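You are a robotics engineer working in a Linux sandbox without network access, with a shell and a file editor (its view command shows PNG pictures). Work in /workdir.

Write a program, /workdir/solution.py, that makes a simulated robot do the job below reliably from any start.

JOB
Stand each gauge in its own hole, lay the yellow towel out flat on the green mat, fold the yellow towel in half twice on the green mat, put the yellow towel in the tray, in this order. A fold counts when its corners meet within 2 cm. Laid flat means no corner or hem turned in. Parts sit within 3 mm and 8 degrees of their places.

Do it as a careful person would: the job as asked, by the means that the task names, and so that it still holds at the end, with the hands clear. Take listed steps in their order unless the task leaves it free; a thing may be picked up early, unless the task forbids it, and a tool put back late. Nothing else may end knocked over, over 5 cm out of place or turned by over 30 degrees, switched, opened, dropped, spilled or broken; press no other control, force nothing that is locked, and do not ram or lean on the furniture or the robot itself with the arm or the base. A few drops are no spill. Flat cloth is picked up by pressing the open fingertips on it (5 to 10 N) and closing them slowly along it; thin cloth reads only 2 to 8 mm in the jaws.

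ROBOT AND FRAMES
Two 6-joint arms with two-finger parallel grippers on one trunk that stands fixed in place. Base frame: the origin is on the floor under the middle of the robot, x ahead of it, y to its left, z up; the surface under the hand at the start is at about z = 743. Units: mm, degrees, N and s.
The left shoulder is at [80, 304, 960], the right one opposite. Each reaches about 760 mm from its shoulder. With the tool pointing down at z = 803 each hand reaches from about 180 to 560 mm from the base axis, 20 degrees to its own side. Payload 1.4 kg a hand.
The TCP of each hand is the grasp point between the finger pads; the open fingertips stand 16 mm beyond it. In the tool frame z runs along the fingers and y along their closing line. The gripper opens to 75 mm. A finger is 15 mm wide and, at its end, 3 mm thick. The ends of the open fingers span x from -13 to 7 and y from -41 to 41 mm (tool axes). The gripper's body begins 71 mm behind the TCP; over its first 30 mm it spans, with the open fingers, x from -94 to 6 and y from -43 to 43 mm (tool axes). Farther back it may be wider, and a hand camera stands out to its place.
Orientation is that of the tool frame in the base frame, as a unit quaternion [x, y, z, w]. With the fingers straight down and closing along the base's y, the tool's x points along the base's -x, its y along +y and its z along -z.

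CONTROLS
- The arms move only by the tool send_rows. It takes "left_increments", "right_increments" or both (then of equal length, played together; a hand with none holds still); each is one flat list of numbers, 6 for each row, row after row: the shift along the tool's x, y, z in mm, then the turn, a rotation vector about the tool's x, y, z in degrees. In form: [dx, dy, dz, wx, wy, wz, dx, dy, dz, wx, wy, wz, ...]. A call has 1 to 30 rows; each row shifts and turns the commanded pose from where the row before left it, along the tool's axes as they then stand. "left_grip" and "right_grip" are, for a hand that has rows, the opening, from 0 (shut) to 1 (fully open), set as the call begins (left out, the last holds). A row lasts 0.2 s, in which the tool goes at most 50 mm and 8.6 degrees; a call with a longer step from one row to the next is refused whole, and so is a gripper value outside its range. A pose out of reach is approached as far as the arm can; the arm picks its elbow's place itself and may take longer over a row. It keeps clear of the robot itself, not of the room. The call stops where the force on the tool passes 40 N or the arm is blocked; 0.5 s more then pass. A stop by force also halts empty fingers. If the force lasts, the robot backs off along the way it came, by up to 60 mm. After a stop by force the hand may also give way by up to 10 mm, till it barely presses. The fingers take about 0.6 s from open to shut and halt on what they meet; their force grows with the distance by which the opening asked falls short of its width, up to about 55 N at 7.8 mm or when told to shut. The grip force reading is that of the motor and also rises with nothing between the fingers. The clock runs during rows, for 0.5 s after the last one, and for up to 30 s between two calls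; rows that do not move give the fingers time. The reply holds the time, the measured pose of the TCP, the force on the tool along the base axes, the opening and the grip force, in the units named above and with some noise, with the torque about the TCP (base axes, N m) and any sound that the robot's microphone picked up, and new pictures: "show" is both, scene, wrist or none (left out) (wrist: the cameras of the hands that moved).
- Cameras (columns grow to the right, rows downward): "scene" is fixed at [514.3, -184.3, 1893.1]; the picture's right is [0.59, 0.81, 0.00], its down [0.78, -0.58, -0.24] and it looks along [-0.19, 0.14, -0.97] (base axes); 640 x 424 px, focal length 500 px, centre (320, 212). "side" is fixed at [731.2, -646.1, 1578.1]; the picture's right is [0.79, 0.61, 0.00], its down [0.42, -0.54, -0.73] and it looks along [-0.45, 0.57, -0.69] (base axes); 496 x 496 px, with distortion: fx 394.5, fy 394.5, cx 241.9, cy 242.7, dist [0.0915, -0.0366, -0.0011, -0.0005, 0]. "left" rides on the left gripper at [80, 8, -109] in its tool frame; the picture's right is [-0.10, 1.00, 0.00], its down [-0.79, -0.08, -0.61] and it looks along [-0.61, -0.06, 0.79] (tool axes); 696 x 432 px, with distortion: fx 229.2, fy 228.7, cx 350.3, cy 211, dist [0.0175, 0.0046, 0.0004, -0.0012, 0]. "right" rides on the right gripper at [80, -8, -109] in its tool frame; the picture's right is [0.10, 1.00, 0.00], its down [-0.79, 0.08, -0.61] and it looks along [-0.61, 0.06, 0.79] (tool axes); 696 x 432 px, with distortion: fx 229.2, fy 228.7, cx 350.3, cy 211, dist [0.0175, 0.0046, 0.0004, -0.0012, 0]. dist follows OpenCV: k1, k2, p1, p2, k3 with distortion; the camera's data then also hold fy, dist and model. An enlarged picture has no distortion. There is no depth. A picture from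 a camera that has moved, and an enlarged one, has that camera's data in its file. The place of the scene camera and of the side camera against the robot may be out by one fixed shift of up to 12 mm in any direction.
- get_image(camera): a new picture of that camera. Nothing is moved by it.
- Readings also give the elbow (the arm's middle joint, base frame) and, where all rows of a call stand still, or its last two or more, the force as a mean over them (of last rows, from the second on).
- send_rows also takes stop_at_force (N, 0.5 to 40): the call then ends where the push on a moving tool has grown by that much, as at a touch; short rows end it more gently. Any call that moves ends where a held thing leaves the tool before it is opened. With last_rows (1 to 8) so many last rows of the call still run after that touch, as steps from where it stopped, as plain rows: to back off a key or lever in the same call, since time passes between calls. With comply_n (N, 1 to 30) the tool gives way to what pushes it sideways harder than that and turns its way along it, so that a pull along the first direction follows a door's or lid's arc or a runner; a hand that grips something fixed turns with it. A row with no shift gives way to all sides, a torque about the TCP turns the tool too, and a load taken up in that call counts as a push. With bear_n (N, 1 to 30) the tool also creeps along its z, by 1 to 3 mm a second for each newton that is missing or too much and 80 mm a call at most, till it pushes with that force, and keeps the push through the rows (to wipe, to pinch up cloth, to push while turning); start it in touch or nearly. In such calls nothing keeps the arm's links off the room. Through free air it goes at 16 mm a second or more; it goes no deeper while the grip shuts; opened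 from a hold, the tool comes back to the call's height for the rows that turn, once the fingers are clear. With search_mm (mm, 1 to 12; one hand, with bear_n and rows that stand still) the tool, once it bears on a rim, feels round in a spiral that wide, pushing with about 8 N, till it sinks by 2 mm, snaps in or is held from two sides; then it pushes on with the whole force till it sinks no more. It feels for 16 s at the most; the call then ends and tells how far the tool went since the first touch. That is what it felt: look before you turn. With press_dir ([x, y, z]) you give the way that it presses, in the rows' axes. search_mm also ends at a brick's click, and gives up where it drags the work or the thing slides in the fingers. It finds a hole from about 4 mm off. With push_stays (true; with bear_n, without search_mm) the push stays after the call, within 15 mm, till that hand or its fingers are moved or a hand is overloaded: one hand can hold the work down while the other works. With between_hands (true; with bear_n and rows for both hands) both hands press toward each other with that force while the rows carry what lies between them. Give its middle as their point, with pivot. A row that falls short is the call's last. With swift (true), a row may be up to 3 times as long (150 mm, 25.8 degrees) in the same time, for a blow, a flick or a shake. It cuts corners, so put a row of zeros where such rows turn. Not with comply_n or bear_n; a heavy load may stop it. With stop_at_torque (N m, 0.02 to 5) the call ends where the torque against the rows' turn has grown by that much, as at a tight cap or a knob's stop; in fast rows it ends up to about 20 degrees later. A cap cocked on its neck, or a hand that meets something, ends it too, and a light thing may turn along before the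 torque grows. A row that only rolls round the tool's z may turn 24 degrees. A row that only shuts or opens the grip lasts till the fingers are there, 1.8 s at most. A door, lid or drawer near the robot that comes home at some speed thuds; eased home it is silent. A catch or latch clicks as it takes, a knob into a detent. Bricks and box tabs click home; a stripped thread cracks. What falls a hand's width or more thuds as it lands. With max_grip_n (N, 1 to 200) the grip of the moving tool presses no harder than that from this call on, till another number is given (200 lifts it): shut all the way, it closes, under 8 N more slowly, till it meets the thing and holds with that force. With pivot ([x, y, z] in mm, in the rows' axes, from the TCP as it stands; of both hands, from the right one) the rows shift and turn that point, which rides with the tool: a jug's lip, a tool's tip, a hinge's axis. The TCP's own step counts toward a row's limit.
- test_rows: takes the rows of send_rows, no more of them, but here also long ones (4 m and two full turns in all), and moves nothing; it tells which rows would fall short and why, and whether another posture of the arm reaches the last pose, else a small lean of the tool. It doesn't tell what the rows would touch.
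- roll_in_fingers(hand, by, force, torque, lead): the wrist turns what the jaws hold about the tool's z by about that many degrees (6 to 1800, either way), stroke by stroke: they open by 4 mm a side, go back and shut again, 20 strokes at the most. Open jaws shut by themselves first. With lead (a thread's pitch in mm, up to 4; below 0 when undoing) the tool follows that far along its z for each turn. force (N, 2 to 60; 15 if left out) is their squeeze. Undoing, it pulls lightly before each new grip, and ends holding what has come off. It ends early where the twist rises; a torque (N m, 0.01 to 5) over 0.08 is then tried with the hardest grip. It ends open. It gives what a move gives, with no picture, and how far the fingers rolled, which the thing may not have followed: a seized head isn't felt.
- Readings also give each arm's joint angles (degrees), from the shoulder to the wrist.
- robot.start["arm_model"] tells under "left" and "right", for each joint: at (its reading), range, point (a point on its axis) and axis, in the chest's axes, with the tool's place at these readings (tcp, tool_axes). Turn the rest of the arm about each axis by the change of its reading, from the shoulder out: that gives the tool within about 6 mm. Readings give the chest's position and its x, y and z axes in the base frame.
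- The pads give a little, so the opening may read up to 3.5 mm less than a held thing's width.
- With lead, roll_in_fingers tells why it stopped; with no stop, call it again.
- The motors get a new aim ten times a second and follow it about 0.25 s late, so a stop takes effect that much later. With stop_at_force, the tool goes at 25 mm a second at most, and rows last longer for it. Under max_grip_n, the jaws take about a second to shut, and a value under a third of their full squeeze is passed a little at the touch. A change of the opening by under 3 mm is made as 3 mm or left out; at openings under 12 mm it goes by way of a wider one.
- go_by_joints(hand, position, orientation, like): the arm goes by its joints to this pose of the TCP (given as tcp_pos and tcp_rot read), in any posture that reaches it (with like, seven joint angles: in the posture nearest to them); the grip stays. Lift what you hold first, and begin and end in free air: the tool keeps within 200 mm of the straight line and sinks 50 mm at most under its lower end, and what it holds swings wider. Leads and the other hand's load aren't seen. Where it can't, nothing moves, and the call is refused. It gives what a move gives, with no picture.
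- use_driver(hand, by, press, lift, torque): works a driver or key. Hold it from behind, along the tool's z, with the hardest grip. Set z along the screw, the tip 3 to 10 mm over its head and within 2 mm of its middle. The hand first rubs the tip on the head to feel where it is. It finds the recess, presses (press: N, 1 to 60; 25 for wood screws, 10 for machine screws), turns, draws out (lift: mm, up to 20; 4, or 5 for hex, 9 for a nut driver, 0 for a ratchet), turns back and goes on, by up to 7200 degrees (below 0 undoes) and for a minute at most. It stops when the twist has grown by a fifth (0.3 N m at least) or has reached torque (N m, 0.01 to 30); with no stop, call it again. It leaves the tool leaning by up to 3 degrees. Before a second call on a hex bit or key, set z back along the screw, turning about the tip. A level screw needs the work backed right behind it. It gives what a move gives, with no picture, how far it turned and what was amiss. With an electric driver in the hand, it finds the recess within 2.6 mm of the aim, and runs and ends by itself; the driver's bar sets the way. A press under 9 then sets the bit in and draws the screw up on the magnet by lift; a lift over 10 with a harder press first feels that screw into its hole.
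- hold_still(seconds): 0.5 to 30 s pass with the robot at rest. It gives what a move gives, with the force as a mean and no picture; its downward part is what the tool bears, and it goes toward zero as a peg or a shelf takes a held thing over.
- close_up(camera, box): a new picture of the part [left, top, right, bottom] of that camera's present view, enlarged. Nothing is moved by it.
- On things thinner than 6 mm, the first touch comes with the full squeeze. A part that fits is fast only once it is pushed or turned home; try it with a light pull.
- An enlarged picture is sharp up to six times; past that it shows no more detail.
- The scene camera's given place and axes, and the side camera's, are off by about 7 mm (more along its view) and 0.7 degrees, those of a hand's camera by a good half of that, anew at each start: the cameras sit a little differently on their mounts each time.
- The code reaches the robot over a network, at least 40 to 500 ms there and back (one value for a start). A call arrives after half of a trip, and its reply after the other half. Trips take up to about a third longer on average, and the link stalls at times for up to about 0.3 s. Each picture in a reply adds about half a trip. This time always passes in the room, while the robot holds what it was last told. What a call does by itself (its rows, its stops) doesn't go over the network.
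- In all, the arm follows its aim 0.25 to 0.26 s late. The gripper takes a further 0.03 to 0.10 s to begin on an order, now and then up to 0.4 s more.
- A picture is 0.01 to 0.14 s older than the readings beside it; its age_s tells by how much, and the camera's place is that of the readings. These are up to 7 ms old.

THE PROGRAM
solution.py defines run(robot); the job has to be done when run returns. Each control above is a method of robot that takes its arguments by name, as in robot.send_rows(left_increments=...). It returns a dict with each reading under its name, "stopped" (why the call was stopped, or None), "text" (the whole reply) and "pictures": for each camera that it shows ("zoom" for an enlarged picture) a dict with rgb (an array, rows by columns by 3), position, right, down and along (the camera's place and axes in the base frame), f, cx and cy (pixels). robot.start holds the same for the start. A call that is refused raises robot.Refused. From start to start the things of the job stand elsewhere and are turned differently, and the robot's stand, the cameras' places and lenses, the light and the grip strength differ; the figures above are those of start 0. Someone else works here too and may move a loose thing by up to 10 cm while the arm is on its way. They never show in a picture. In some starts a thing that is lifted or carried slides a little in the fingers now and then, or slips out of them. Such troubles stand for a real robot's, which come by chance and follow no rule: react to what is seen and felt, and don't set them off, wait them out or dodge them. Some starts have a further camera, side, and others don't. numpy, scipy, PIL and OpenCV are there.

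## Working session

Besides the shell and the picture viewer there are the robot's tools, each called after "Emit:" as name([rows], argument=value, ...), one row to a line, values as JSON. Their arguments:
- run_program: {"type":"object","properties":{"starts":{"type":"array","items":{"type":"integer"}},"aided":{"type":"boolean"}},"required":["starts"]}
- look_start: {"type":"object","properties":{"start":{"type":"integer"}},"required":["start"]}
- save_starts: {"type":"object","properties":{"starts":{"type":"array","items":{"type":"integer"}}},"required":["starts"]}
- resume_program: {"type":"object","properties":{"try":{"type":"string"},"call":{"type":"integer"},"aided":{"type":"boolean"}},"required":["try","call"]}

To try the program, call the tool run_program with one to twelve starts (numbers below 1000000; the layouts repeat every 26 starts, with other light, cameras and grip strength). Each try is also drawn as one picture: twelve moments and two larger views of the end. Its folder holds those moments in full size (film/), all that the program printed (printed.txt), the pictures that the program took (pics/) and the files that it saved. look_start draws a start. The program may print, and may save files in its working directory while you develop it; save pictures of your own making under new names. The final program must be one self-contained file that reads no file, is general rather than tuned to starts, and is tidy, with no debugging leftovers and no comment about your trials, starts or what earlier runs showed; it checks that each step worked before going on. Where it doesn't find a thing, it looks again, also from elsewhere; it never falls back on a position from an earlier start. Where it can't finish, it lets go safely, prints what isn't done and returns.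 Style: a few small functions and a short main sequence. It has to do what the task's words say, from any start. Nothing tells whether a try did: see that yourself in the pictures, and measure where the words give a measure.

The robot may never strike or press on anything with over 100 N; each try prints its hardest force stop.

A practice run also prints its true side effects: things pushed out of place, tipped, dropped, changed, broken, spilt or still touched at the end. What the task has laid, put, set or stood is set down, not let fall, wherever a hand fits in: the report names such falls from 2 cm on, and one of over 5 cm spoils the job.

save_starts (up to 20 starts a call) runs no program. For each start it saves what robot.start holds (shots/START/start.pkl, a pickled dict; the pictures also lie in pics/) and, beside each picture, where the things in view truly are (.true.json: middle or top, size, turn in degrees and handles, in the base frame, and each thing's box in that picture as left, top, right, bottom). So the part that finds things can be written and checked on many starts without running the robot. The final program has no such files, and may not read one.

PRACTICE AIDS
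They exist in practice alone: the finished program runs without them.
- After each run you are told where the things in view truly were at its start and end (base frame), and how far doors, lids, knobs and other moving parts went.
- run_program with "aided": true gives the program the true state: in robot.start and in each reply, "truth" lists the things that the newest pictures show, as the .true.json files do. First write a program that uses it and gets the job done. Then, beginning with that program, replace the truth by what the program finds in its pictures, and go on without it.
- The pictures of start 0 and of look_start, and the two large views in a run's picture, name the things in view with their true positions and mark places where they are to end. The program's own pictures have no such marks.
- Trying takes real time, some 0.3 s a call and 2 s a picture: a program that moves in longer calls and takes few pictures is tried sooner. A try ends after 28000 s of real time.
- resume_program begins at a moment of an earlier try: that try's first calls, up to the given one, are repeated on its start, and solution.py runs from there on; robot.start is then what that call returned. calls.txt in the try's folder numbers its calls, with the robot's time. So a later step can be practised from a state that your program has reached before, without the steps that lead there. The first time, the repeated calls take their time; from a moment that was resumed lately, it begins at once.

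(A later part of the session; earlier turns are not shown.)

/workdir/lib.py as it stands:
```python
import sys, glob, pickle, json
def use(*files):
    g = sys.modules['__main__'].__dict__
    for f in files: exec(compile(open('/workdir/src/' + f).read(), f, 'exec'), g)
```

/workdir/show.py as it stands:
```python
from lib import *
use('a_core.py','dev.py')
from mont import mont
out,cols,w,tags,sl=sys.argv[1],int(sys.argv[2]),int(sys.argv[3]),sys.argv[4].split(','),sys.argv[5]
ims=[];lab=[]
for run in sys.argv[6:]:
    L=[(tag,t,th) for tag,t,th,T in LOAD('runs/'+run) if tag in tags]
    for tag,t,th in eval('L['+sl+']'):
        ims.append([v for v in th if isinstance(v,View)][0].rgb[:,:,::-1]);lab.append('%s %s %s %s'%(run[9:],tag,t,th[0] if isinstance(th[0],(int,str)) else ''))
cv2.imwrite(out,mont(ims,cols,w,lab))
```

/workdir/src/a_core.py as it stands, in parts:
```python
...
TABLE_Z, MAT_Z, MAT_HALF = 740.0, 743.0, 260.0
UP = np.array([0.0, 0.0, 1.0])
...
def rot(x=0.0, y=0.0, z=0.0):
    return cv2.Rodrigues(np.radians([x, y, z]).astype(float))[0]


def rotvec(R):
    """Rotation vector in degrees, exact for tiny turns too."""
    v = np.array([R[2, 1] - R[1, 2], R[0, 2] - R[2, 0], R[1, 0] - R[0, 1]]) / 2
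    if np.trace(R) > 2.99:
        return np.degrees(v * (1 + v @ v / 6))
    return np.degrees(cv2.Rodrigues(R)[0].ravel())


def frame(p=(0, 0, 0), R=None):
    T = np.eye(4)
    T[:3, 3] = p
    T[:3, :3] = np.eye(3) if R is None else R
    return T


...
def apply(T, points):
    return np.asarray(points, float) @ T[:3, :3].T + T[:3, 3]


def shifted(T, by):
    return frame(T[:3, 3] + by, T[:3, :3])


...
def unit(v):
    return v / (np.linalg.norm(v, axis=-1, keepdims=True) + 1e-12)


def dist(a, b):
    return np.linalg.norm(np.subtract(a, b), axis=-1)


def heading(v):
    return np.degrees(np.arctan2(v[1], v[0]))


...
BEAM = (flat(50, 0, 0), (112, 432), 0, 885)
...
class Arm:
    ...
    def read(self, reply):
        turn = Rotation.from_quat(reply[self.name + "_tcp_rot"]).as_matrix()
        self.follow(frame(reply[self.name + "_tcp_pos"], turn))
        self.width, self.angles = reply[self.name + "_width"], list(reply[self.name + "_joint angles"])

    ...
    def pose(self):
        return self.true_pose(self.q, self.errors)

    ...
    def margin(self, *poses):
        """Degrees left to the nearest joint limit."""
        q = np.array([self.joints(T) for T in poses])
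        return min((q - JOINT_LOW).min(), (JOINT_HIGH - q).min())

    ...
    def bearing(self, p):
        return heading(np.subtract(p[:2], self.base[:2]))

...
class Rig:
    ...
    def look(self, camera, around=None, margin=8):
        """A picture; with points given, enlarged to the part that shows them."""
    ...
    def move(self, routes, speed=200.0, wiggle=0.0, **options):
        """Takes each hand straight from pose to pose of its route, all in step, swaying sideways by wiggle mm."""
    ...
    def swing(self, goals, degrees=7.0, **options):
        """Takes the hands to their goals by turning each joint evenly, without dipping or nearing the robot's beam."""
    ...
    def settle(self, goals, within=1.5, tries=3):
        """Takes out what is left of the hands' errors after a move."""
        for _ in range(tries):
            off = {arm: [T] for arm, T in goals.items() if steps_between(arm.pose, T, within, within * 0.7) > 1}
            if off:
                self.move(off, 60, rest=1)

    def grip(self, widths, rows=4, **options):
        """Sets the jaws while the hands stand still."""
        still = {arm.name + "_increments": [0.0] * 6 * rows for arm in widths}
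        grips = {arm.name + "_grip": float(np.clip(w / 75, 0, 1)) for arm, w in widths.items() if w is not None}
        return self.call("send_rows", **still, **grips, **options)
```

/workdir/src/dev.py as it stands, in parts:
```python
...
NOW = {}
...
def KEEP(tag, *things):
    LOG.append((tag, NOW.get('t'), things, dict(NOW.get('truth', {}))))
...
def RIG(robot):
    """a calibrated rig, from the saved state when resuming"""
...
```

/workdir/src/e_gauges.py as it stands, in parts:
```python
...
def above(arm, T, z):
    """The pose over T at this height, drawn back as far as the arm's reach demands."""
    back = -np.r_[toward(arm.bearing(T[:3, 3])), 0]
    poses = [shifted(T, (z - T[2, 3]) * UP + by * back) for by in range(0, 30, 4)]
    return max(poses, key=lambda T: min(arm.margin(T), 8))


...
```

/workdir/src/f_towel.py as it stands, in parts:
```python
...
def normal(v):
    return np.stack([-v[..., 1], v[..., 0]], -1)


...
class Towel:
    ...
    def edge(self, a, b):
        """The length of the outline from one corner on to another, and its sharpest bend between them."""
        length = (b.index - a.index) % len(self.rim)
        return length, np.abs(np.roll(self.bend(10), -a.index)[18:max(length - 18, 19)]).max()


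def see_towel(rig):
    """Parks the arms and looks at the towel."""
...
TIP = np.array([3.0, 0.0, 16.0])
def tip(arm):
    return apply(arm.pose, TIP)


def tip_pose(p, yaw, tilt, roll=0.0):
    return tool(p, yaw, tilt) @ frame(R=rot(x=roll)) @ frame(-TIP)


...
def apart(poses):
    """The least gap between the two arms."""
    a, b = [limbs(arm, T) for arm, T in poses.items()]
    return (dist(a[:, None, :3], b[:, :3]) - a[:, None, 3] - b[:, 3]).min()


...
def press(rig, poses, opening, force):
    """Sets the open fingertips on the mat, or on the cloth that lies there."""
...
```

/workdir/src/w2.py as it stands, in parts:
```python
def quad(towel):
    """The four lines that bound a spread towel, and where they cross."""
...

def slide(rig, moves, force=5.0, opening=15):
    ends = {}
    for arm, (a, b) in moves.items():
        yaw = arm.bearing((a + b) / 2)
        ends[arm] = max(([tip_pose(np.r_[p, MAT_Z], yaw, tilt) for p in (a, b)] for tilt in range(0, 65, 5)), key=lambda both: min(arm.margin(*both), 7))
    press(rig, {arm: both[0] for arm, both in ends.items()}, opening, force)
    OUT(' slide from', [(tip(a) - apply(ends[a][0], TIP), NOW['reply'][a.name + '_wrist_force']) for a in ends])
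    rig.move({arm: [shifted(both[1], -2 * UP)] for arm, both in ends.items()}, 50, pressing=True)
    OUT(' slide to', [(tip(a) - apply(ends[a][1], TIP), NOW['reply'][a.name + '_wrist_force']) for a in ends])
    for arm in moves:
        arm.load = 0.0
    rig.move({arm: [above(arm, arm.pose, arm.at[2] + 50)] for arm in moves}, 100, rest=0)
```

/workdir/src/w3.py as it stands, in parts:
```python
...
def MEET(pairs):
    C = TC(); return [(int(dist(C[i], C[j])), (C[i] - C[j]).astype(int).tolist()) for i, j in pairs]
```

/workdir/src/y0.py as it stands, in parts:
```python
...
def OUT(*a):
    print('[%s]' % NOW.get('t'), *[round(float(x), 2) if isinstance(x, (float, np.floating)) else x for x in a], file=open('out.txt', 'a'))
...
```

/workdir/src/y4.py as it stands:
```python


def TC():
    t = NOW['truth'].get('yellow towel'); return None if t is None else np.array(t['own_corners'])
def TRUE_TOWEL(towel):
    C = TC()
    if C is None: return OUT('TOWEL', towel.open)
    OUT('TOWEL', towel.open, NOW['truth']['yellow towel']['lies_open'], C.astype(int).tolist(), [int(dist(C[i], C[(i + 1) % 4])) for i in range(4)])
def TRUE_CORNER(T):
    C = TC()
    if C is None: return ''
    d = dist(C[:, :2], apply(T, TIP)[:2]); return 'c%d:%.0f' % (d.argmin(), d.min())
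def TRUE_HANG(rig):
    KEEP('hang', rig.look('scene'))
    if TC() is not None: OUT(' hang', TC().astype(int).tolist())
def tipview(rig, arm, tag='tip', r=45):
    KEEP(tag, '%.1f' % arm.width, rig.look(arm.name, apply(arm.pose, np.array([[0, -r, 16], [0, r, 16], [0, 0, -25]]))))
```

Emit:
resume_program(try="034_start0", call=83, aided=true)

```text
start 0: the program ran to its end; ended at 245 s after 38 calls; force stops 0; side effects: none; picture: runs/036_start0/film.png
truly, at the start (base frame, mm): oak block middle [548.0, 361.0, 755.0], turned 20.0 degrees; sixteen millimetre gauge middle [419.0, 350.0, 771.0], turned -100.0 degrees; twenty millimetre gauge middle [217.0, 445.0, 771.0], turned -179.0 degrees; twenty-four millimetre gauge middle [217.0, 301.0, 771.0], turned 148.0 degrees; twenty-eight millimetre gauge middle [251.0, 512.0, 771.0], turned 42.0 degrees; thirty-two millimetre gauge middle [412.0, 299.0, 771.0], turned -82.0 degrees; thirty-six millimetre gauge middle [451.0, 498.0, 771.0], turned 126.0 degrees; forty millimetre gauge middle [282.0, 368.0, 771.0], turned -151.0 degrees; yellow towel middle [333.0, -134.0, 763.0], its own corners [[322.0, -191.0, 744.0], [372.0, -224.0, 790.0], [435.0, -115.0, 744.0], [260.0, -10.0, 744.0]], 29% lying open; green mat top [455.0, 0.0, 743.0], turned -90.0 degrees; tray top [370.0, -385.0, 744.0], turned -90.0 degrees
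truly, at the end (base frame, mm): oak block middle [548.0, 361.0, 755.0], turned 20.0 degrees; sixteen millimetre gauge middle [419.0, 350.0, 771.0], turned -100.0 degrees; twenty millimetre gauge middle [217.0, 445.0, 771.0], turned -179.0 degrees; twenty-four millimetre gauge middle [217.0, 301.0, 771.0], turned 148.0 degrees; twenty-eight millimetre gauge middle [251.0, 512.0, 771.0], turned 42.0 degrees; thirty-two millimetre gauge middle [412.0, 299.0, 771.0], turned -82.0 degrees; thirty-six millimetre gauge middle [451.0, 498.0, 771.0], turned 126.0 degrees; forty millimetre gauge middle [282.0, 368.0, 771.0], turned -151.0 degrees; yellow towel middle [429.0, -88.0, 757.0], its own corners [[360.0, -82.0, 747.0], [404.0, -124.0, 745.0], [367.0, -182.0, 752.0], [379.0, 65.0, 745.0]], 27% lying open; green mat top [455.0, 0.0, 743.0], turned -90.0 degrees; tray top [370.0, -385.0, 744.0], turned -90.0 degrees; tray middle [370.0, -385.0, 755.0], turned -90.0 degrees
real 133 cpu 1
```

```bash
cd /workdir && cat runs/036_start0/out.txt; python3 show.py v/a.png 2 600 towel,hang 1: 036_start0
```

```text
[5 168s] TOWEL 1.05 1.0 [[253, 115, 744], [254, -159, 744], [648, -155, 744], [646, 118, 744]] [274, 394, 273, 393]
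[5 168s] quad [[255, -160], [651, -156], [650, 121], [249, 116]]
[5 168s] 0 -51.12 [np.float64(2.4154347755023053), np.float64(9.356314201010377)]
[5 168s] 5 -15.53 [np.float64(8.036710291601295), np.float64(13.127847300099589)]
[5 168s] 10 19.89 [np.float64(13.013239120459076), np.float64(16.60101345003281)]
[5 168s] 15 54.89 [np.float64(17.56693999091067), np.float64(19.822721997620633)]
[13 186s]  pressed [(array([-5.5,  2.9,  0.5]), array([ 0.7,  0.7, -0.1])), (array([-3.2, -3.1,  0.1]), array([-0.4,  0.6,  0. ]))]
[14 190s]  pinched [(2.0, array([-6.9,  1.3,  0.2]), array([ 0.5,  1. , -0.1])), (3.2, array([-1.8, -2.4, -0.1]), array([-0.2,  0.3,  0.1]))]
[16 195s]  hang [[330, 103, 765], [304, -157, 767], [323, -171, 771], [379, 87, 744]] [np.float64(24.735551804609955), np.float64(24.99166013426113)]
[22 210s] TOWEL 0.5 0.48 [[325, 95, 754], [373, -176, 747], [365, -193, 751], [381, 77, 744]] [275, 19, 270, 59]
[22 210s] quad [[360, -197], [546, -149], [498, 126], [326, 96]] [(59, [-56, 18, 10]), (19, [8, 17, -4])]
[29 227s]  pressed [(array([-2.1, -0.8,  1.5]), array([-0.1,  0.4,  0.1]))]
[30 230s]  pinched [(11.9, array([-2.6,  0.8,  1.4]), array([0.2, 0.6, 0.1]))]
[32 233s]  hang [[350, 12, 747], [389, -88, 745], [367, -181, 751], [379, 69, 744]] [np.float64(11.659662405959835)]
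[38 245s] TOWEL 0.27 0.27 [[360, -82, 747], [404, -124, 745], [367, -182, 752], [379, 65, 745]] [60, 69, 247, 148]
[38 245s] quad [[341, -164], [511, -200], [483, -2443], [350, 979]] [(148, [-19, -147, 2]), (69, [37, 58, -7]), (60, [-44, 42, 2]), (247, [12, 247, -7]), (100, [-7, 100, -5]), (190, [25, -189, 0])]
```

View /workdir/v/a.png

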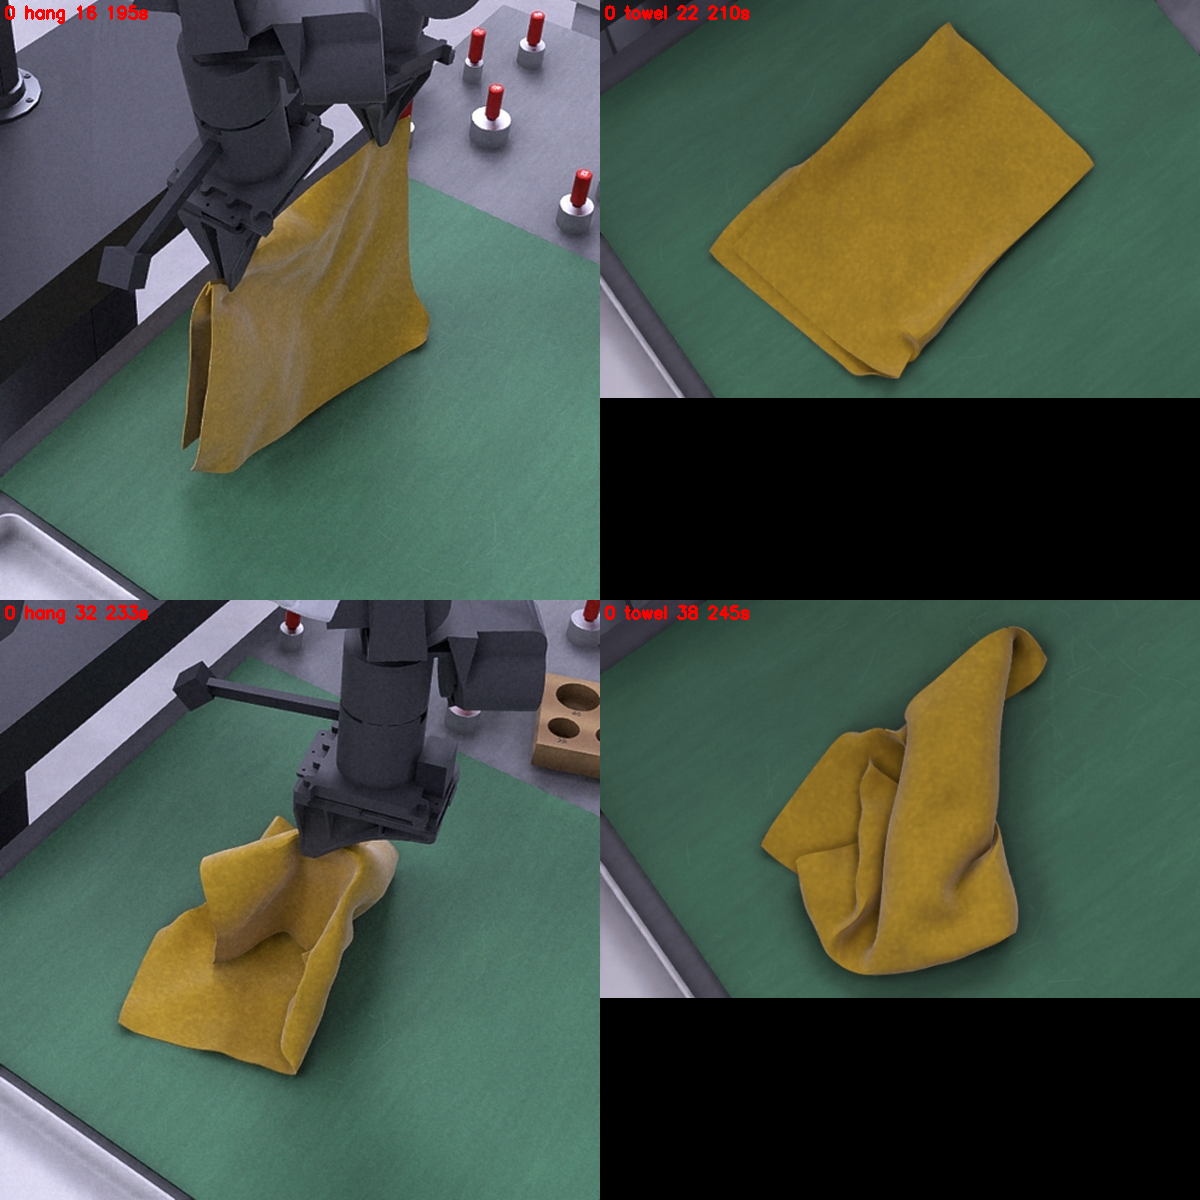

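```bash
cd /workdir && cat >> src/w3.py <<'E'


def fold2(rig, ends, hang, start, way, opening=44, inset=16, low=12, sweep=0, slack=4):
    """ends: the ends of the fold line, on the towel's edge."""
    middle = np.mean(list(ends.values()), axis=0)
    inward = {arm: unit(middle - p) for arm, p in ends.items()}
    def options(arm):
        return [tip_pose(np.r_[ends[arm] + inset * inward[arm], MAT_Z], heading(inward[arm]) + 90 * w, tilt, 3 * w) for tilt in range(0, 50, 5) for w in (1, -1)]
    def at(poses, p, z): return {arm: shifted(T, np.r_[p - middle + (11 + slack / 2) * inward[arm], z]) for arm, T in poses.items()}
    def worth(poses):
        stops = [poses, at(poses, start, hang + 30), at(poses, start + hang * way, low)]
        return min(min(arm.margin(*[s[arm] for s in stops]) for arm in poses), min(apart(s) for s in stops) / 3, 10) + sum(-T[2, 2] for T in poses.values())
    poses = max((dict(zip(rig.arms, both)) for both in product(*[options(arm) for arm in rig.arms])), key=worth)
    OUT(' worth', worth(poses), [T[:3, 2] for T in poses.values()], [T[:3, 0] for T in poses.values()])
    press(rig, poses, opening, 7.0)
    OUT(' pressed', [(tip(a) - apply(T, TIP), rotvec(a.pose[:3, :3] @ T[:3, :3].T)) for a, T in poses.items()])
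    rig.grip(dict.fromkeys(poses, 0), 8, max_grip_n=GRIP)
    OUT(' pinched', [(a.width, tip(a) - apply(T, TIP), rotvec(a.pose[:3, :3] @ T[:3, :3].T)) for a, T in poses.items()])
    for arm in poses: arm.load = 0.0
    def go(points, speed, **k): rig.move({arm: [at(poses, *p)[arm] for p in points] for arm in poses}, speed, **k)
    go([(middle, 60), (start, hang + 30)], 100, pressing=True)
    KEEP('hang', rig.look('side' if 'side' in rig.fixed else 'scene', np.array([np.r_[start + d, z] for d in ((-150, -150), (150, 150)) for z in (743, 743 + hang)]))); OUT(' hang', TC().astype(int).tolist(), [tip(a) for a in poses])
    go([(start + t * hang * way, max((1 - 1.08 * t) * hang + 5, low)) for t in np.linspace(0, 1, 11)], 100, pressing=True)
    rig.grip(dict.fromkeys(poses, 30), 2)
    go([(start + (hang + sweep) * way, low), (start + (hang + sweep) * way, 70)], 80, rest=0)
E
cat > src/z6.py <<'E'

GRIP = 45
def main(robot):
    rig = RIG(robot); rig.things = [BEAM]; L, R = rig.arms
    towel = see_towel(rig); Q = quad(towel); OUT('quad', Q.astype(int).tolist())
    A, B = (Q[0] + Q[1]) / 2, (Q[2] + Q[3]) / 2; M, d = (A + B) / 2, unit(B - A)
    fold2(rig, {L: B, R: A}, 197, np.array([300, M[1]]), -normal(d))
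    towel = see_towel(rig); Q = quad(towel); OUT('quad', Q.astype(int).tolist(), MEET([(0, 3), (1, 2)]))
    A, B = (Q[3] + Q[0]) / 2, (Q[1] + Q[2]) / 2; M, d = (A + B) / 2, unit(B - A)
    fold2(rig, {L: A, R: B}, 137, M + 40 * normal(d), -normal(d))
    towel = see_towel(rig); OUT(MEET([(0, 3), (1, 2), (0, 1), (3, 2), (0, 2), (1, 3)]))
E
./build.sh a_core.py b_calib.py c_plan.py d_see.py e_gauges.py f_towel.py dev.py y0.py y4.py w2.py w3.py z6.py; rm v/a.png
```

```text
(no output)
```

Emit:
resume_program(try="034_start0", call=83, aided=true)

```text
start 0: the program ran to its end; ended at 241 s after 33 calls; force stops 0; side effects: none; picture: runs/037_start0/film.png
truly, at the start (base frame, mm): oak block middle [548.0, 361.0, 755.0], turned 20.0 degrees; sixteen millimetre gauge middle [419.0, 350.0, 771.0], turned -100.0 degrees; twenty millimetre gauge middle [217.0, 445.0, 771.0], turned -179.0 degrees; twenty-four millimetre gauge middle [217.0, 301.0, 771.0], turned 148.0 degrees; twenty-eight millimetre gauge middle [251.0, 512.0, 771.0], turned 42.0 degrees; thirty-two millimetre gauge middle [412.0, 299.0, 771.0], turned -82.0 degrees; thirty-six millimetre gauge middle [451.0, 498.0, 771.0], turned 126.0 degrees; forty millimetre gauge middle [282.0, 368.0, 771.0], turned -151.0 degrees; yellow towel middle [333.0, -134.0, 763.0], its own corners [[322.0, -191.0, 744.0], [372.0, -224.0, 790.0], [435.0, -115.0, 744.0], [260.0, -10.0, 744.0]], 29% lying open; green mat top [455.0, 0.0, 743.0], turned -90.0 degrees; tray top [370.0, -385.0, 744.0], turned -90.0 degrees
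truly, at the end (base frame, mm): oak block middle [548.0, 361.0, 755.0], turned 20.0 degrees; sixteen millimetre gauge middle [419.0, 350.0, 771.0], turned -100.0 degrees; twenty millimetre gauge middle [217.0, 445.0, 771.0], turned -179.0 degrees; twenty-four millimetre gauge middle [217.0, 301.0, 771.0], turned 148.0 degrees; twenty-eight millimetre gauge middle [251.0, 512.0, 771.0], turned 42.0 degrees; thirty-two millimetre gauge middle [412.0, 299.0, 771.0], turned -82.0 degrees; thirty-six millimetre gauge middle [451.0, 498.0, 771.0], turned 126.0 degrees; forty millimetre gauge middle [282.0, 368.0, 771.0], turned -151.0 degrees; yellow towel middle [426.0, -80.0, 756.0], its own corners [[327.0, -5.0, 744.0], [348.0, -73.0, 744.0], [346.0, -74.0, 745.0], [375.0, 24.0, 756.0]], 27% lying open; green mat top [455.0, 0.0, 743.0], turned -90.0 degrees; tray top [370.0, -385.0, 744.0], turned -90.0 degrees; tray middle [370.0, -385.0, 755.0], turned -90.0 degrees
real 126 cpu 2
```

```bash
cd /workdir && cat runs/037_start0/out.txt; python3 show.py v/a.png 2 500 towel,hang 1: 037_start0
```

```text
[5 168s] TOWEL 1.05 1.0 [[253, 115, 744], [254, -159, 744], [648, -155, 744], [646, 118, 744]] [274, 394, 273, 393]
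[5 168s] quad [[255, -160], [651, -156], [650, 121], [249, 116]]
[5 168s]  worth 11.99 [array([ 0.1, -0.1, -1. ]), array([ 0.1,  0.1, -1. ])] [array([-1. , -0. , -0.1]), array([-1. , -0. , -0.1])]
[9 180s]  pressed [(array([-1.3,  0.5, -0.5]), array([ 0.2,  0.4, -0.1])), (array([-1.4, -2. , -1. ]), array([-0.3,  0.5, -0.1]))]
[10 184s]  pinched [(2.0, array([-0.3, -8.6, -0.5]), array([-2.3,  0.2, -0.6])), (9.0, array([-0.7,  3.5, -1. ]), array([1.1, 0.4, 0.1]))]
[12 188s]  hang [[289, 102, 796], [269, -169, 822], [355, -131, 789], [320, 126, 824]] [array([299.2,  89. , 970.2]), array([ 302.1, -128.6,  968.2])]
[18 203s] TOWEL 0.44 0.43 [[340, 103, 744], [356, -170, 744], [370, -138, 744], [377, 126, 756]] [273, 34, 264, 45]
[18 203s] quad [[349, -179], [505, -139], [513, 110], [336, 142]] [(45, [-37, -23, -12]), (34, [-14, -32, 0])]
[18 203s]  worth 11.05 [array([ 0.1, -0.7, -0.7]), array([-0.1,  0.7, -0.7])] [array([-0. ,  0.7, -0.7]), array([ 0. , -0.7, -0.7])]
[23 217s]  pressed [(array([-0.9,  2.1,  2.5]), array([0.5, 0.3, 0.1])), (array([-0.6, -3.4,  2.1]), array([-0.6,  0.6, -0.4]))]
[24 221s]  pinched [(2.6, array([ 7.8, -3.4,  3.6]), array([-0.7, -1.7,  0.3])), (2.3, array([4.3, 1.2, 2.8]), array([ 0.6, -0.3, -0.1]))]
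[26 224s]  hang [[335, 54, 829], [350, 6, 801], [372, 20, 805], [382, 71, 779]] [array([372.5,  22.3, 907.9]), array([478.2,  24. , 906.2])]
[33 240s] TOWEL 0.26 0.27 [[327, -5, 744], [348, -73, 744], [346, -74, 745], [375, 24, 756]] [71, 2, 102, 57]
[33 240s] [(57, [-48, -29, -12]), (2, [2, 1, -1]), (71, [-21, 68, 0]), (102, [29, 98, 11]), (71, [-19, 69, -1]), (101, [-27, -97, -12])]
```

View /workdir/v/a.png

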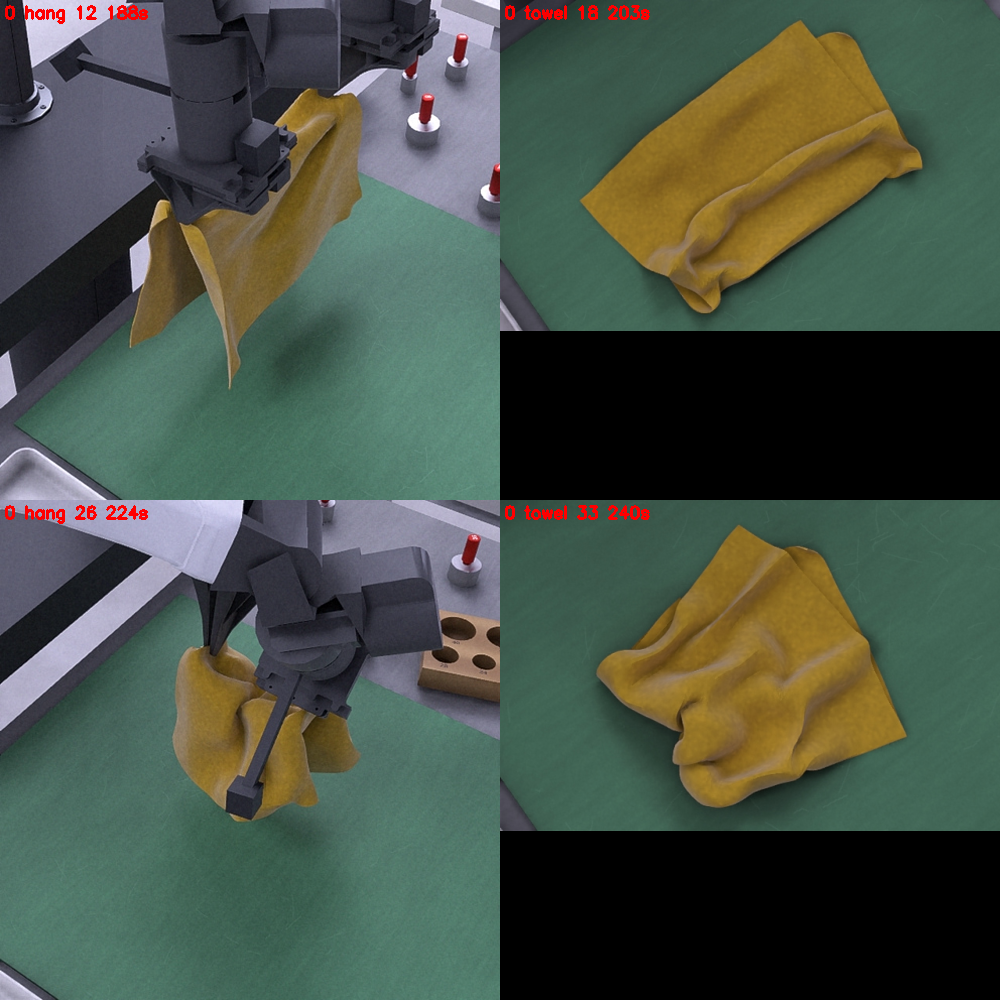

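```bash
cd /workdir && cat > src/w3.py <<'E'


def ridge_poses(rig, spots, along):
    options = []
    for tilts in product(range(0, 45, 5), repeat=len(spots)):
        for turns in product((0, 180), repeat=len(spots)):
            poses = {arm: tip_pose(np.r_[p, MAT_Z], heading(along) + turn, tilt) for (arm, p), tilt, turn in zip(spots.items(), tilts, turns)}
            ease = min(min(arm.margin(T, shifted(T, 150 * UP)) for arm, T in poses.items()), apart(poses) / 3 if len(poses) > 1 else 99, 9)
            options.append((ease - sum(tilts) / 50, poses))
    return max(options, key=lambda o: o[0])[1]


def level_press(rig, poses, opening, force):
    rig.swing({arm: above(arm, T, T[2, 3] + 85) for arm, T in poses.items()}, grips=dict.fromkeys(poses, opening))
    rig.move({arm: [shifted(T, 25 * UP)] for arm, T in poses.items()}, 100)
    rig.move({arm: [shifted(T, 8 * UP)] for arm, T in poses.items()}, 40)
    rig.settle({arm: shifted(T, 8 * UP) for arm, T in poses.items()}, 1.2)
    rig.move({arm: [shifted(T, -1 * UP)] for arm, T in poses.items()}, 20, pressing=True, rest=1)
    OUT(' touched', [(tip(a) - apply(T, TIP), rotvec(T[:3, :3].T @ a.pose[:3, :3])) for a, T in poses.items()])
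    for arm in poses: arm.load = -force
    rig.move({arm: [shifted(T, -2 * UP) @ frame(TIP, rot(x=a)) @ frame(-TIP) for a in (0, 1, 1, -1, -1, 0.5, 0.5, -0.5, -0.5, 0)] for arm, T in poses.items()}, 60, pressing=True)
    OUT(' pressed', [(tip(a) - apply(T, TIP), rotvec(T[:3, :3].T @ a.pose[:3, :3]), NOW['reply'][a.name + '_wrist_force']) for a, T in poses.items()])


def side_look(rig, p, hang):
    KEEP('hang', rig.look('side' if 'side' in rig.fixed else 'scene', np.array([np.r_[p + d, z] for d in ((-150, -150), (150, 150)) for z in (743, 743 + hang)]))); OUT(' hang', TC().astype(int).tolist())


def fold(rig, spots, along, hang, start, way, opening=64, force=12, sweep=55, low=10, drag=60):
    poses = ridge_poses(rig, spots, along)
    level_press(rig, poses, opening, force)
    rig.grip(dict.fromkeys(poses, 0), 8, max_grip_n=GRIP)
    OUT(' pinched', [(a.width, tip(a) - apply(T, TIP), rotvec(T[:3, :3].T @ a.pose[:3, :3])) for a, T in poses.items()])
    for arm in poses: arm.load = 0.0
    middle = np.mean(list(spots.values()), axis=0)
    def at(p, z): return {arm: shifted(T, np.r_[p - middle, z]) for arm, T in poses.items()}
    def go(points, speed, **k): rig.move({arm: [at(*p)[arm] for p in points] for arm in poses}, speed, **k)
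    go([(middle, 60), (middle, hang + 35), (start, hang + 35)], 100)
    side_look(rig, start, hang)
    end = start + (hang + drag) * way
    go([(start + 30 * way, hang), (start + (drag + 20) * way, hang - 25), (end - 30 * way, low), (end, low)], 100)
    OUT(' laid', [(tip(a) - apply(at(end, low)[a], TIP)) for a in poses])
    rig.grip(dict.fromkeys(poses, 30), 2)
    go([(end + sweep * way, low), (end + sweep * way, 70)], 80, rest=0)


def MEET(pairs):
    C = TC(); return [(int(dist(C[i], C[j])), (C[i] - C[j]).astype(int).tolist()) for i, j in pairs]
E
cat > src/z6.py <<'E'

GRIP = 45
def main(robot):
    rig = RIG(robot); rig.things = [BEAM]; L, R = rig.arms
    towel = see_towel(rig); Q = quad(towel); OUT('quad', Q.astype(int).tolist())
    A, B = (Q[0] + Q[1]) / 2, (Q[2] + Q[3]) / 2; M, d = (A + B) / 2, unit(B - A)
    fold(rig, {L: M + 100 * d, R: M - 100 * d}, d, 197 - 32, np.array([270, M[1]]), -normal(d))
    towel = see_towel(rig); Q = quad(towel); OUT('quad', Q.astype(int).tolist(), MEET([(0, 3), (1, 2)]))
E
./build.sh a_core.py b_calib.py c_plan.py d_see.py e_gauges.py f_towel.py dev.py y0.py y4.py w2.py w3.py z6.py; rm v/a.png
```

```text
(no output)
```

Emit:
resume_program(try="034_start0", call=83, aided=true)

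```text
start 0: the program ran to its end; ended at 217 s after 24 calls; force stops 0; side effects: none; picture: runs/038_start0/film.png
truly, at the start (base frame, mm): oak block middle [548.0, 361.0, 755.0], turned 20.0 degrees; sixteen millimetre gauge middle [419.0, 350.0, 771.0], turned -100.0 degrees; twenty millimetre gauge middle [217.0, 445.0, 771.0], turned -179.0 degrees; twenty-four millimetre gauge middle [217.0, 301.0, 771.0], turned 148.0 degrees; twenty-eight millimetre gauge middle [251.0, 512.0, 771.0], turned 42.0 degrees; thirty-two millimetre gauge middle [412.0, 299.0, 771.0], turned -82.0 degrees; thirty-six millimetre gauge middle [451.0, 498.0, 771.0], turned 126.0 degrees; forty millimetre gauge middle [282.0, 368.0, 771.0], turned -151.0 degrees; yellow towel middle [333.0, -134.0, 763.0], its own corners [[322.0, -191.0, 744.0], [372.0, -224.0, 790.0], [435.0, -115.0, 744.0], [260.0, -10.0, 744.0]], 29% lying open; green mat top [455.0, 0.0, 743.0], turned -90.0 degrees; tray top [370.0, -385.0, 744.0], turned -90.0 degrees
truly, at the end (base frame, mm): oak block middle [548.0, 361.0, 755.0], turned 20.0 degrees; sixteen millimetre gauge middle [419.0, 350.0, 771.0], turned -100.0 degrees; twenty millimetre gauge middle [217.0, 445.0, 771.0], turned -179.0 degrees; twenty-four millimetre gauge middle [217.0, 301.0, 771.0], turned 148.0 degrees; twenty-eight millimetre gauge middle [251.0, 512.0, 771.0], turned 42.0 degrees; thirty-two millimetre gauge middle [412.0, 299.0, 771.0], turned -82.0 degrees; thirty-six millimetre gauge middle [451.0, 498.0, 771.0], turned 126.0 degrees; forty millimetre gauge middle [282.0, 368.0, 771.0], turned -151.0 degrees; yellow towel middle [424.0, -16.0, 745.0], its own corners [[332.0, 128.0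, 744.0], [328.0, -148.0, 745.0], [340.0, -165.0, 749.0], [345.0, 95.0, 748.0]], 51% lying open; green mat top [455.0, 0.0, 743.0], turned -90.0 degrees; tray top [370.0, -385.0, 744.0], turned -90.0 degrees; tray middle [370.0, -385.0, 755.0], turned -90.0 degrees
real 78 cpu 1
```

```bash
cd /workdir && cat runs/038_start0/out.txt; python3 show.py v/a.png 2 450 towel,hang 1: 038_start0
```

```text
[5 168s] TOWEL 1.05 1.0 [[253, 115, 744], [254, -159, 744], [648, -155, 744], [646, 118, 744]] [274, 394, 273, 393]
[5 168s] quad [[255, -160], [651, -156], [650, 121], [249, 116]]
[13 187s]  touched [(array([ 0.6, -0.3,  1.5]), array([-0.2, -0. , -0.1])), (array([-0.7,  0.7,  0.6]), array([-0. ,  0.1, -0.1]))]
[14 190s]  pressed [(array([-0.3, -0.8, -0.1]), array([ 0.4,  0.1, -0.4]), [-8.6, 4.8, 14.6]), (array([-2.4, -0.5, -1.6]), array([ 0.4, -0. , -0.1]), [-7.3, -2.3, 15.5])]
[15 194s]  pinched [(2.3, array([ 2.7, -2.4, -0.2]), array([-0.2, -0.3, -0. ])), (2.9, array([ 3.4,  1.1, -1.4]), array([-0.2,  0.1, -0. ]))]
[17 200s]  hang [[277, 123, 783], [270, -149, 775], [283, -167, 791], [285, 103, 785]]
[18 205s]  laid [array([ 1. , -1.7,  0.4]), array([0.1, 0.7, 0.4])]
[24 217s] TOWEL 0.53 0.51 [[332, 128, 744], [328, -148, 745], [340, -165, 749], [345, 95, 748]] [276, 21, 260, 35]
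[24 217s] quad [[326, -169], [525, -153], [521, 131], [326, 127]] [(35, [-13, 33, -4]), (21, [-12, 17, -4])]
```

View /workdir/v/a.png

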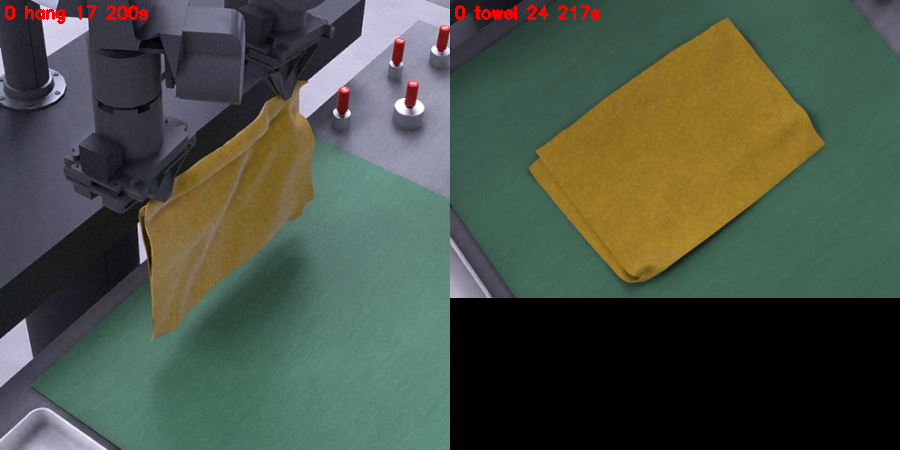

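```bash
cd /workdir && tail -1 runs/038_start0/calls.txt; python3 - <<'E'
s=open('src/w2.py').read()
s=s[:s.index('def slide')]+'''def slide(rig, arm, a, b, force=4.0, opening=10):
    yaw = arm.bearing((a + b) / 2)
    A, B = max(([tip_pose(np.r_[p, MAT_Z], yaw, tilt) for p in (a, b)] for tilt in range(0, 65, 5)), key=lambda both: min(arm.margin(*both), 7))
    press(rig, {arm: A}, opening, force)
    B, lag = shifted(B, np.r_[tip(arm)[:2] - a, -2]), np.r_[8 * unit(b - a), 0]
    for _ in range(3):
        rig.move({arm: [shifted(B, lag)]}, 50, pressing=True)
        left = (apply(B, TIP) - tip(arm)) * (1, 1, 0)
        OUT(' slide', left, tip(arm)[2], NOW['reply'][arm.name + '_wrist_force'])
        if left[:2] @ unit(b - a) < 2.5: break
        lag = lag + left
    arm.load = 0.0
    rig.move({arm: [above(arm, arm.pose, arm.at[2] + 50)]}, 100, rest=0)
'''
open('src/w2.py','w').write(s)
E
cat >> src/w3.py <<'E'


def carry_over(rig, hems, way, length, opening=40, gap=5, low=9, sweep=50):
    """hems: points on the edge; way: where the edge goes; length: how far."""
    options = []
    for tilts in product(range(0, 45, 5), repeat=len(hems)):
        for turns in product((1, -1), repeat=len(hems)):
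            poses = {arm: tip_pose(np.r_[p + (opening / 2 - gap) * way, MAT_Z], heading(way) + 90 * w, tilt, 3 * w) for (arm, p), tilt, w in zip(hems.items(), tilts, turns)}
            stops = [poses] + [{arm: shifted(T, np.r_[t * length * way, z]) for arm, T in poses.items()} for t, z in ((0.5, length / 2), (1.1, 10))]
            ease = min(min(arm.margin(*[s[arm] for s in stops]) for arm in poses), min(apart(s) for s in stops) / 3 if len(poses) > 1 else 99, 9)
            options.append((ease - sum(tilts) / 50, poses))
    worth, poses = max(options, key=lambda o: o[0]); OUT(' worth', worth)
    press(rig, poses, opening, 7.0)
    for a in poses: tipview(rig, a)
    rig.move({arm: [shifted(T, np.r_[opening * 0.4 * way, -2])] for arm, T in poses.items()}, 20, pressing=True, grips=dict.fromkeys(poses, 0), max_grip_n=GRIP, rest=4)
    OUT(' pinched', [(a.width, tip(a) - apply(T, TIP)) for a, T in poses.items()], TC().astype(int).tolist())
    for a in poses: tipview(rig, a); a.load = 0.0
    taken = opening - gap; start = opening / 2; radius = length / 2 - taken
    def go(points, speed, **k): rig.move({arm: [shifted(T, np.r_[s * way, z]) for s, z in points] for arm, T in poses.items()}, speed, **k)
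    arc = [(start + radius * (1 - np.cos(t)), max(0.8 * radius * np.sin(t), low)) for t in np.radians(np.linspace(15, 180, 12))]
    go(arc[:7], 100); side_look(rig, np.mean(list(hems.values()), axis=0) + length / 2 * way, 100)
    go(arc[7:], 100)
    OUT(' laid', TC().astype(int).tolist())
    for a in poses: tipview(rig, a)
    rig.grip(dict.fromkeys(poses, 24), 2)
    for a in poses: tipview(rig, a)
    go([(arc[-1][0] + sweep, low - 3), (arc[-1][0] + sweep + 10, 70)], 60, rest=0)
E
cat > src/z6.py <<'E'

GRIP = 45
def main(robot):
    rig = RIG(robot); rig.things = [BEAM]; L, R = rig.arms
    slide(rig, R, np.array([355., -125]), np.array([358., -143]))
    towel = see_towel(rig); Q = quad(towel); OUT('quad', Q.astype(int).tolist(), MEET([(0, 3), (1, 2)]))
    way = unit(Q[0] + Q[1] - Q[2] - Q[3])
    carry_over(rig, {R: Q[3] + 0.4 * (Q[2] - Q[3])}, way, 274)
    towel = see_towel(rig); OUT(MEET([(0, 3), (1, 2), (0, 1), (3, 2), (0, 2), (1, 3)]))
E
./build.sh a_core.py b_calib.py c_plan.py d_see.py e_gauges.py f_towel.py dev.py y0.py y4.py w2.py w3.py z6.py; rm v/a.png
```

```text
107 216.7 s close_up
```

Emit:
resume_program(try="038_start0", call=107, aided=true)

```text
start 0: the program ran to its end; ended at 271 s after 30 calls; force stops 0; side effects: none; picture: runs/039_start0/film.png
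truly, at the start (base frame, mm): oak block middle [548.0, 361.0, 755.0], turned 20.0 degrees; sixteen millimetre gauge middle [419.0, 350.0, 771.0], turned -100.0 degrees; twenty millimetre gauge middle [217.0, 445.0, 771.0], turned -179.0 degrees; twenty-four millimetre gauge middle [217.0, 301.0, 771.0], turned 148.0 degrees; twenty-eight millimetre gauge middle [251.0, 512.0, 771.0], turned 42.0 degrees; thirty-two millimetre gauge middle [412.0, 299.0, 771.0], turned -82.0 degrees; thirty-six millimetre gauge middle [451.0, 498.0, 771.0], turned 126.0 degrees; forty millimetre gauge middle [282.0, 368.0, 771.0], turned -151.0 degrees; yellow towel middle [333.0, -134.0, 763.0], its own corners [[322.0, -191.0, 744.0], [372.0, -224.0, 790.0], [435.0, -115.0, 744.0], [260.0, -10.0, 744.0]], 29% lying open; green mat top [455.0, 0.0, 743.0], turned -90.0 degrees; tray top [370.0, -385.0, 744.0], turned -90.0 degrees
truly, at the end (base frame, mm): oak block middle [548.0, 361.0, 755.0], turned 20.0 degrees; sixteen millimetre gauge middle [419.0, 350.0, 771.0], turned -100.0 degrees; twenty millimetre gauge middle [217.0, 445.0, 771.0], turned -179.0 degrees; twenty-four millimetre gauge middle [217.0, 301.0, 771.0], turned 148.0 degrees; twenty-eight millimetre gauge middle [251.0, 512.0, 771.0], turned 42.0 degrees; thirty-two millimetre gauge middle [412.0, 299.0, 771.0], turned -82.0 degrees; thirty-six millimetre gauge middle [451.0, 498.0, 771.0], turned 126.0 degrees; forty millimetre gauge middle [282.0, 368.0, 771.0], turned -151.0 degrees; yellow towel middle [418.0, -99.0, 750.0], its own corners [[344.0, -200.0, 748.0], [324.0, -148.0, 744.0], [344.0, -178.0, 744.0], [343.0, -154.0, 749.0]], 27% lying open; green mat top [455.0, 0.0, 743.0], turned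 -90.0 degrees; tray top [370.0, -385.0, 744.0], turned -90.0 degrees; tray middle [370.0, -385.0, 755.0], turned -90.0 degrees
real 100 cpu 1
```

```bash
cd /workdir && cat runs/039_start0/out.txt; python3 show.py v/a.png 4 400 towel,hang,tip : 039_start0
```

```text
[6 230s]  slide [-1.7 -4.2 -0. ] 744.95 [5.0, 7.7, 3.8]
[7 232s]  slide [-1.6 -3.2 -0. ] 744.59 [5.2, 7.5, 5.3]
[8 233s]  slide [ 0.3  1.5 -0. ] 744.8 [3.3, 6.9, 4.9]
[13 240s] TOWEL 0.53 0.52 [[320, 107, 744], [333, -169, 746], [344, -184, 747], [336, 77, 747]] [276, 18, 261, 34]
[13 240s] quad [[334, -189], [528, -162], [513, 121], [314, 107]] [(34, [-16, 30, -3]), (18, [-11, 15, -1])]
[13 240s]  worth 8.7
[19 255s]  pinched [(2.3, array([ 8.7, -5.2,  8.3]))] [[349, 123, 744], [325, -146, 744], [343, -178, 747], [343, 87, 754]]
[22 260s]  hang [[366, -2, 804], [325, -147, 744], [344, -178, 748], [390, -9, 779]]
[23 263s]  laid [[362, -80, 767], [325, -147, 744], [344, -178, 749], [386, -73, 765]]
[30 271s] TOWEL 0.27 0.27 [[344, -200, 748], [324, -148, 744], [344, -178, 744], [343, -154, 749]] [55, 36, 24, 46]
[30 271s] [(46, [1, -46, -1]), (36, [-20, 30, 0]), (55, [20, -52, 4]), (24, [-1, 24, 5]), (22, [0, -22, 4]), (20, [-19, 6, -5])]
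```

View /workdir/v/a.png

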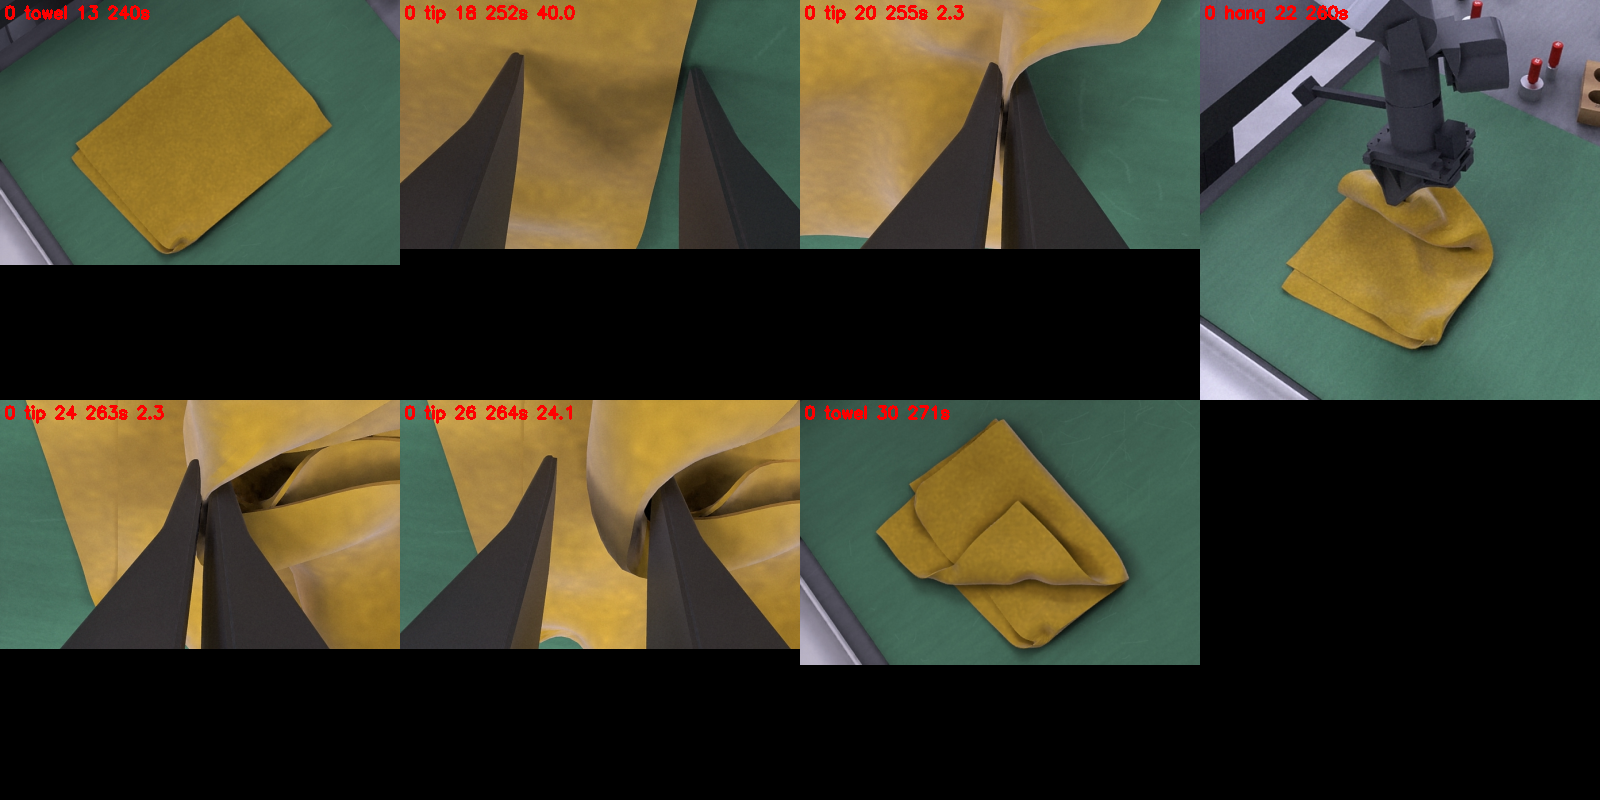

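```bash
cd /workdir && python3 - <<'E'
s=open('src/w3.py').read()
s=s.replace("""    rig.grip(dict.fromkeys(poses, 0), 8, max_grip_n=GRIP)
    OUT(' pinched', [(a.width, tip(a) - apply(T, TIP), rotvec(T[:3, :3].T @ a.pose[:3, :3])) for a, T in poses.items()])
    for arm in poses: arm.load = 0.0
""","""    for w in np.linspace(opening, HALF, 5)[1:]: rig.grip(dict.fromkeys(poses, w), 1)
    for a in poses: tipview(rig, a)
    for arm in poses: arm.load = 0.0
    rig.move({arm: [shifted(T, RAISE * UP)] for arm, T in poses.items()}, 30)
    for a in poses: tipview(rig, a)
    rig.grip(dict.fromkeys(poses, 0), 6, max_grip_n=GRIP)
    for a in poses: tipview(rig, a)
    OUT(' pinched', [(a.width, tip(a) - apply(T, TIP), rotvec(T[:3, :3].T @ a.pose[:3, :3])) for a, T in poses.items()], TC().astype(int).tolist())
""")
open('src/w3.py','w').write(s)
E
cat > src/z6.py <<'E'

GRIP = 20; HALF = 20; RAISE = 6
def main(robot):
    rig = RIG(robot); rig.things = [BEAM]; L, R = rig.arms
    towel = see_towel(rig); Q = quad(towel); OUT('quad', Q.astype(int).tolist())
    A, B = (Q[0] + Q[1]) / 2, (Q[2] + Q[3]) / 2; M, d = (A + B) / 2, unit(B - A)
    fold(rig, {L: M + 100 * d, R: M - 100 * d}, d, 197 - 28, np.array([270, M[1]]), -normal(d), force=9)
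    towel = see_towel(rig); Q = quad(towel); OUT('quad', Q.astype(int).tolist(), MEET([(0, 3), (1, 2)]))
E
./build.sh a_core.py b_calib.py c_plan.py d_see.py e_gauges.py f_towel.py dev.py y0.py y4.py w2.py w3.py z6.py; rm v/a.png
```

```text
(no output)
```

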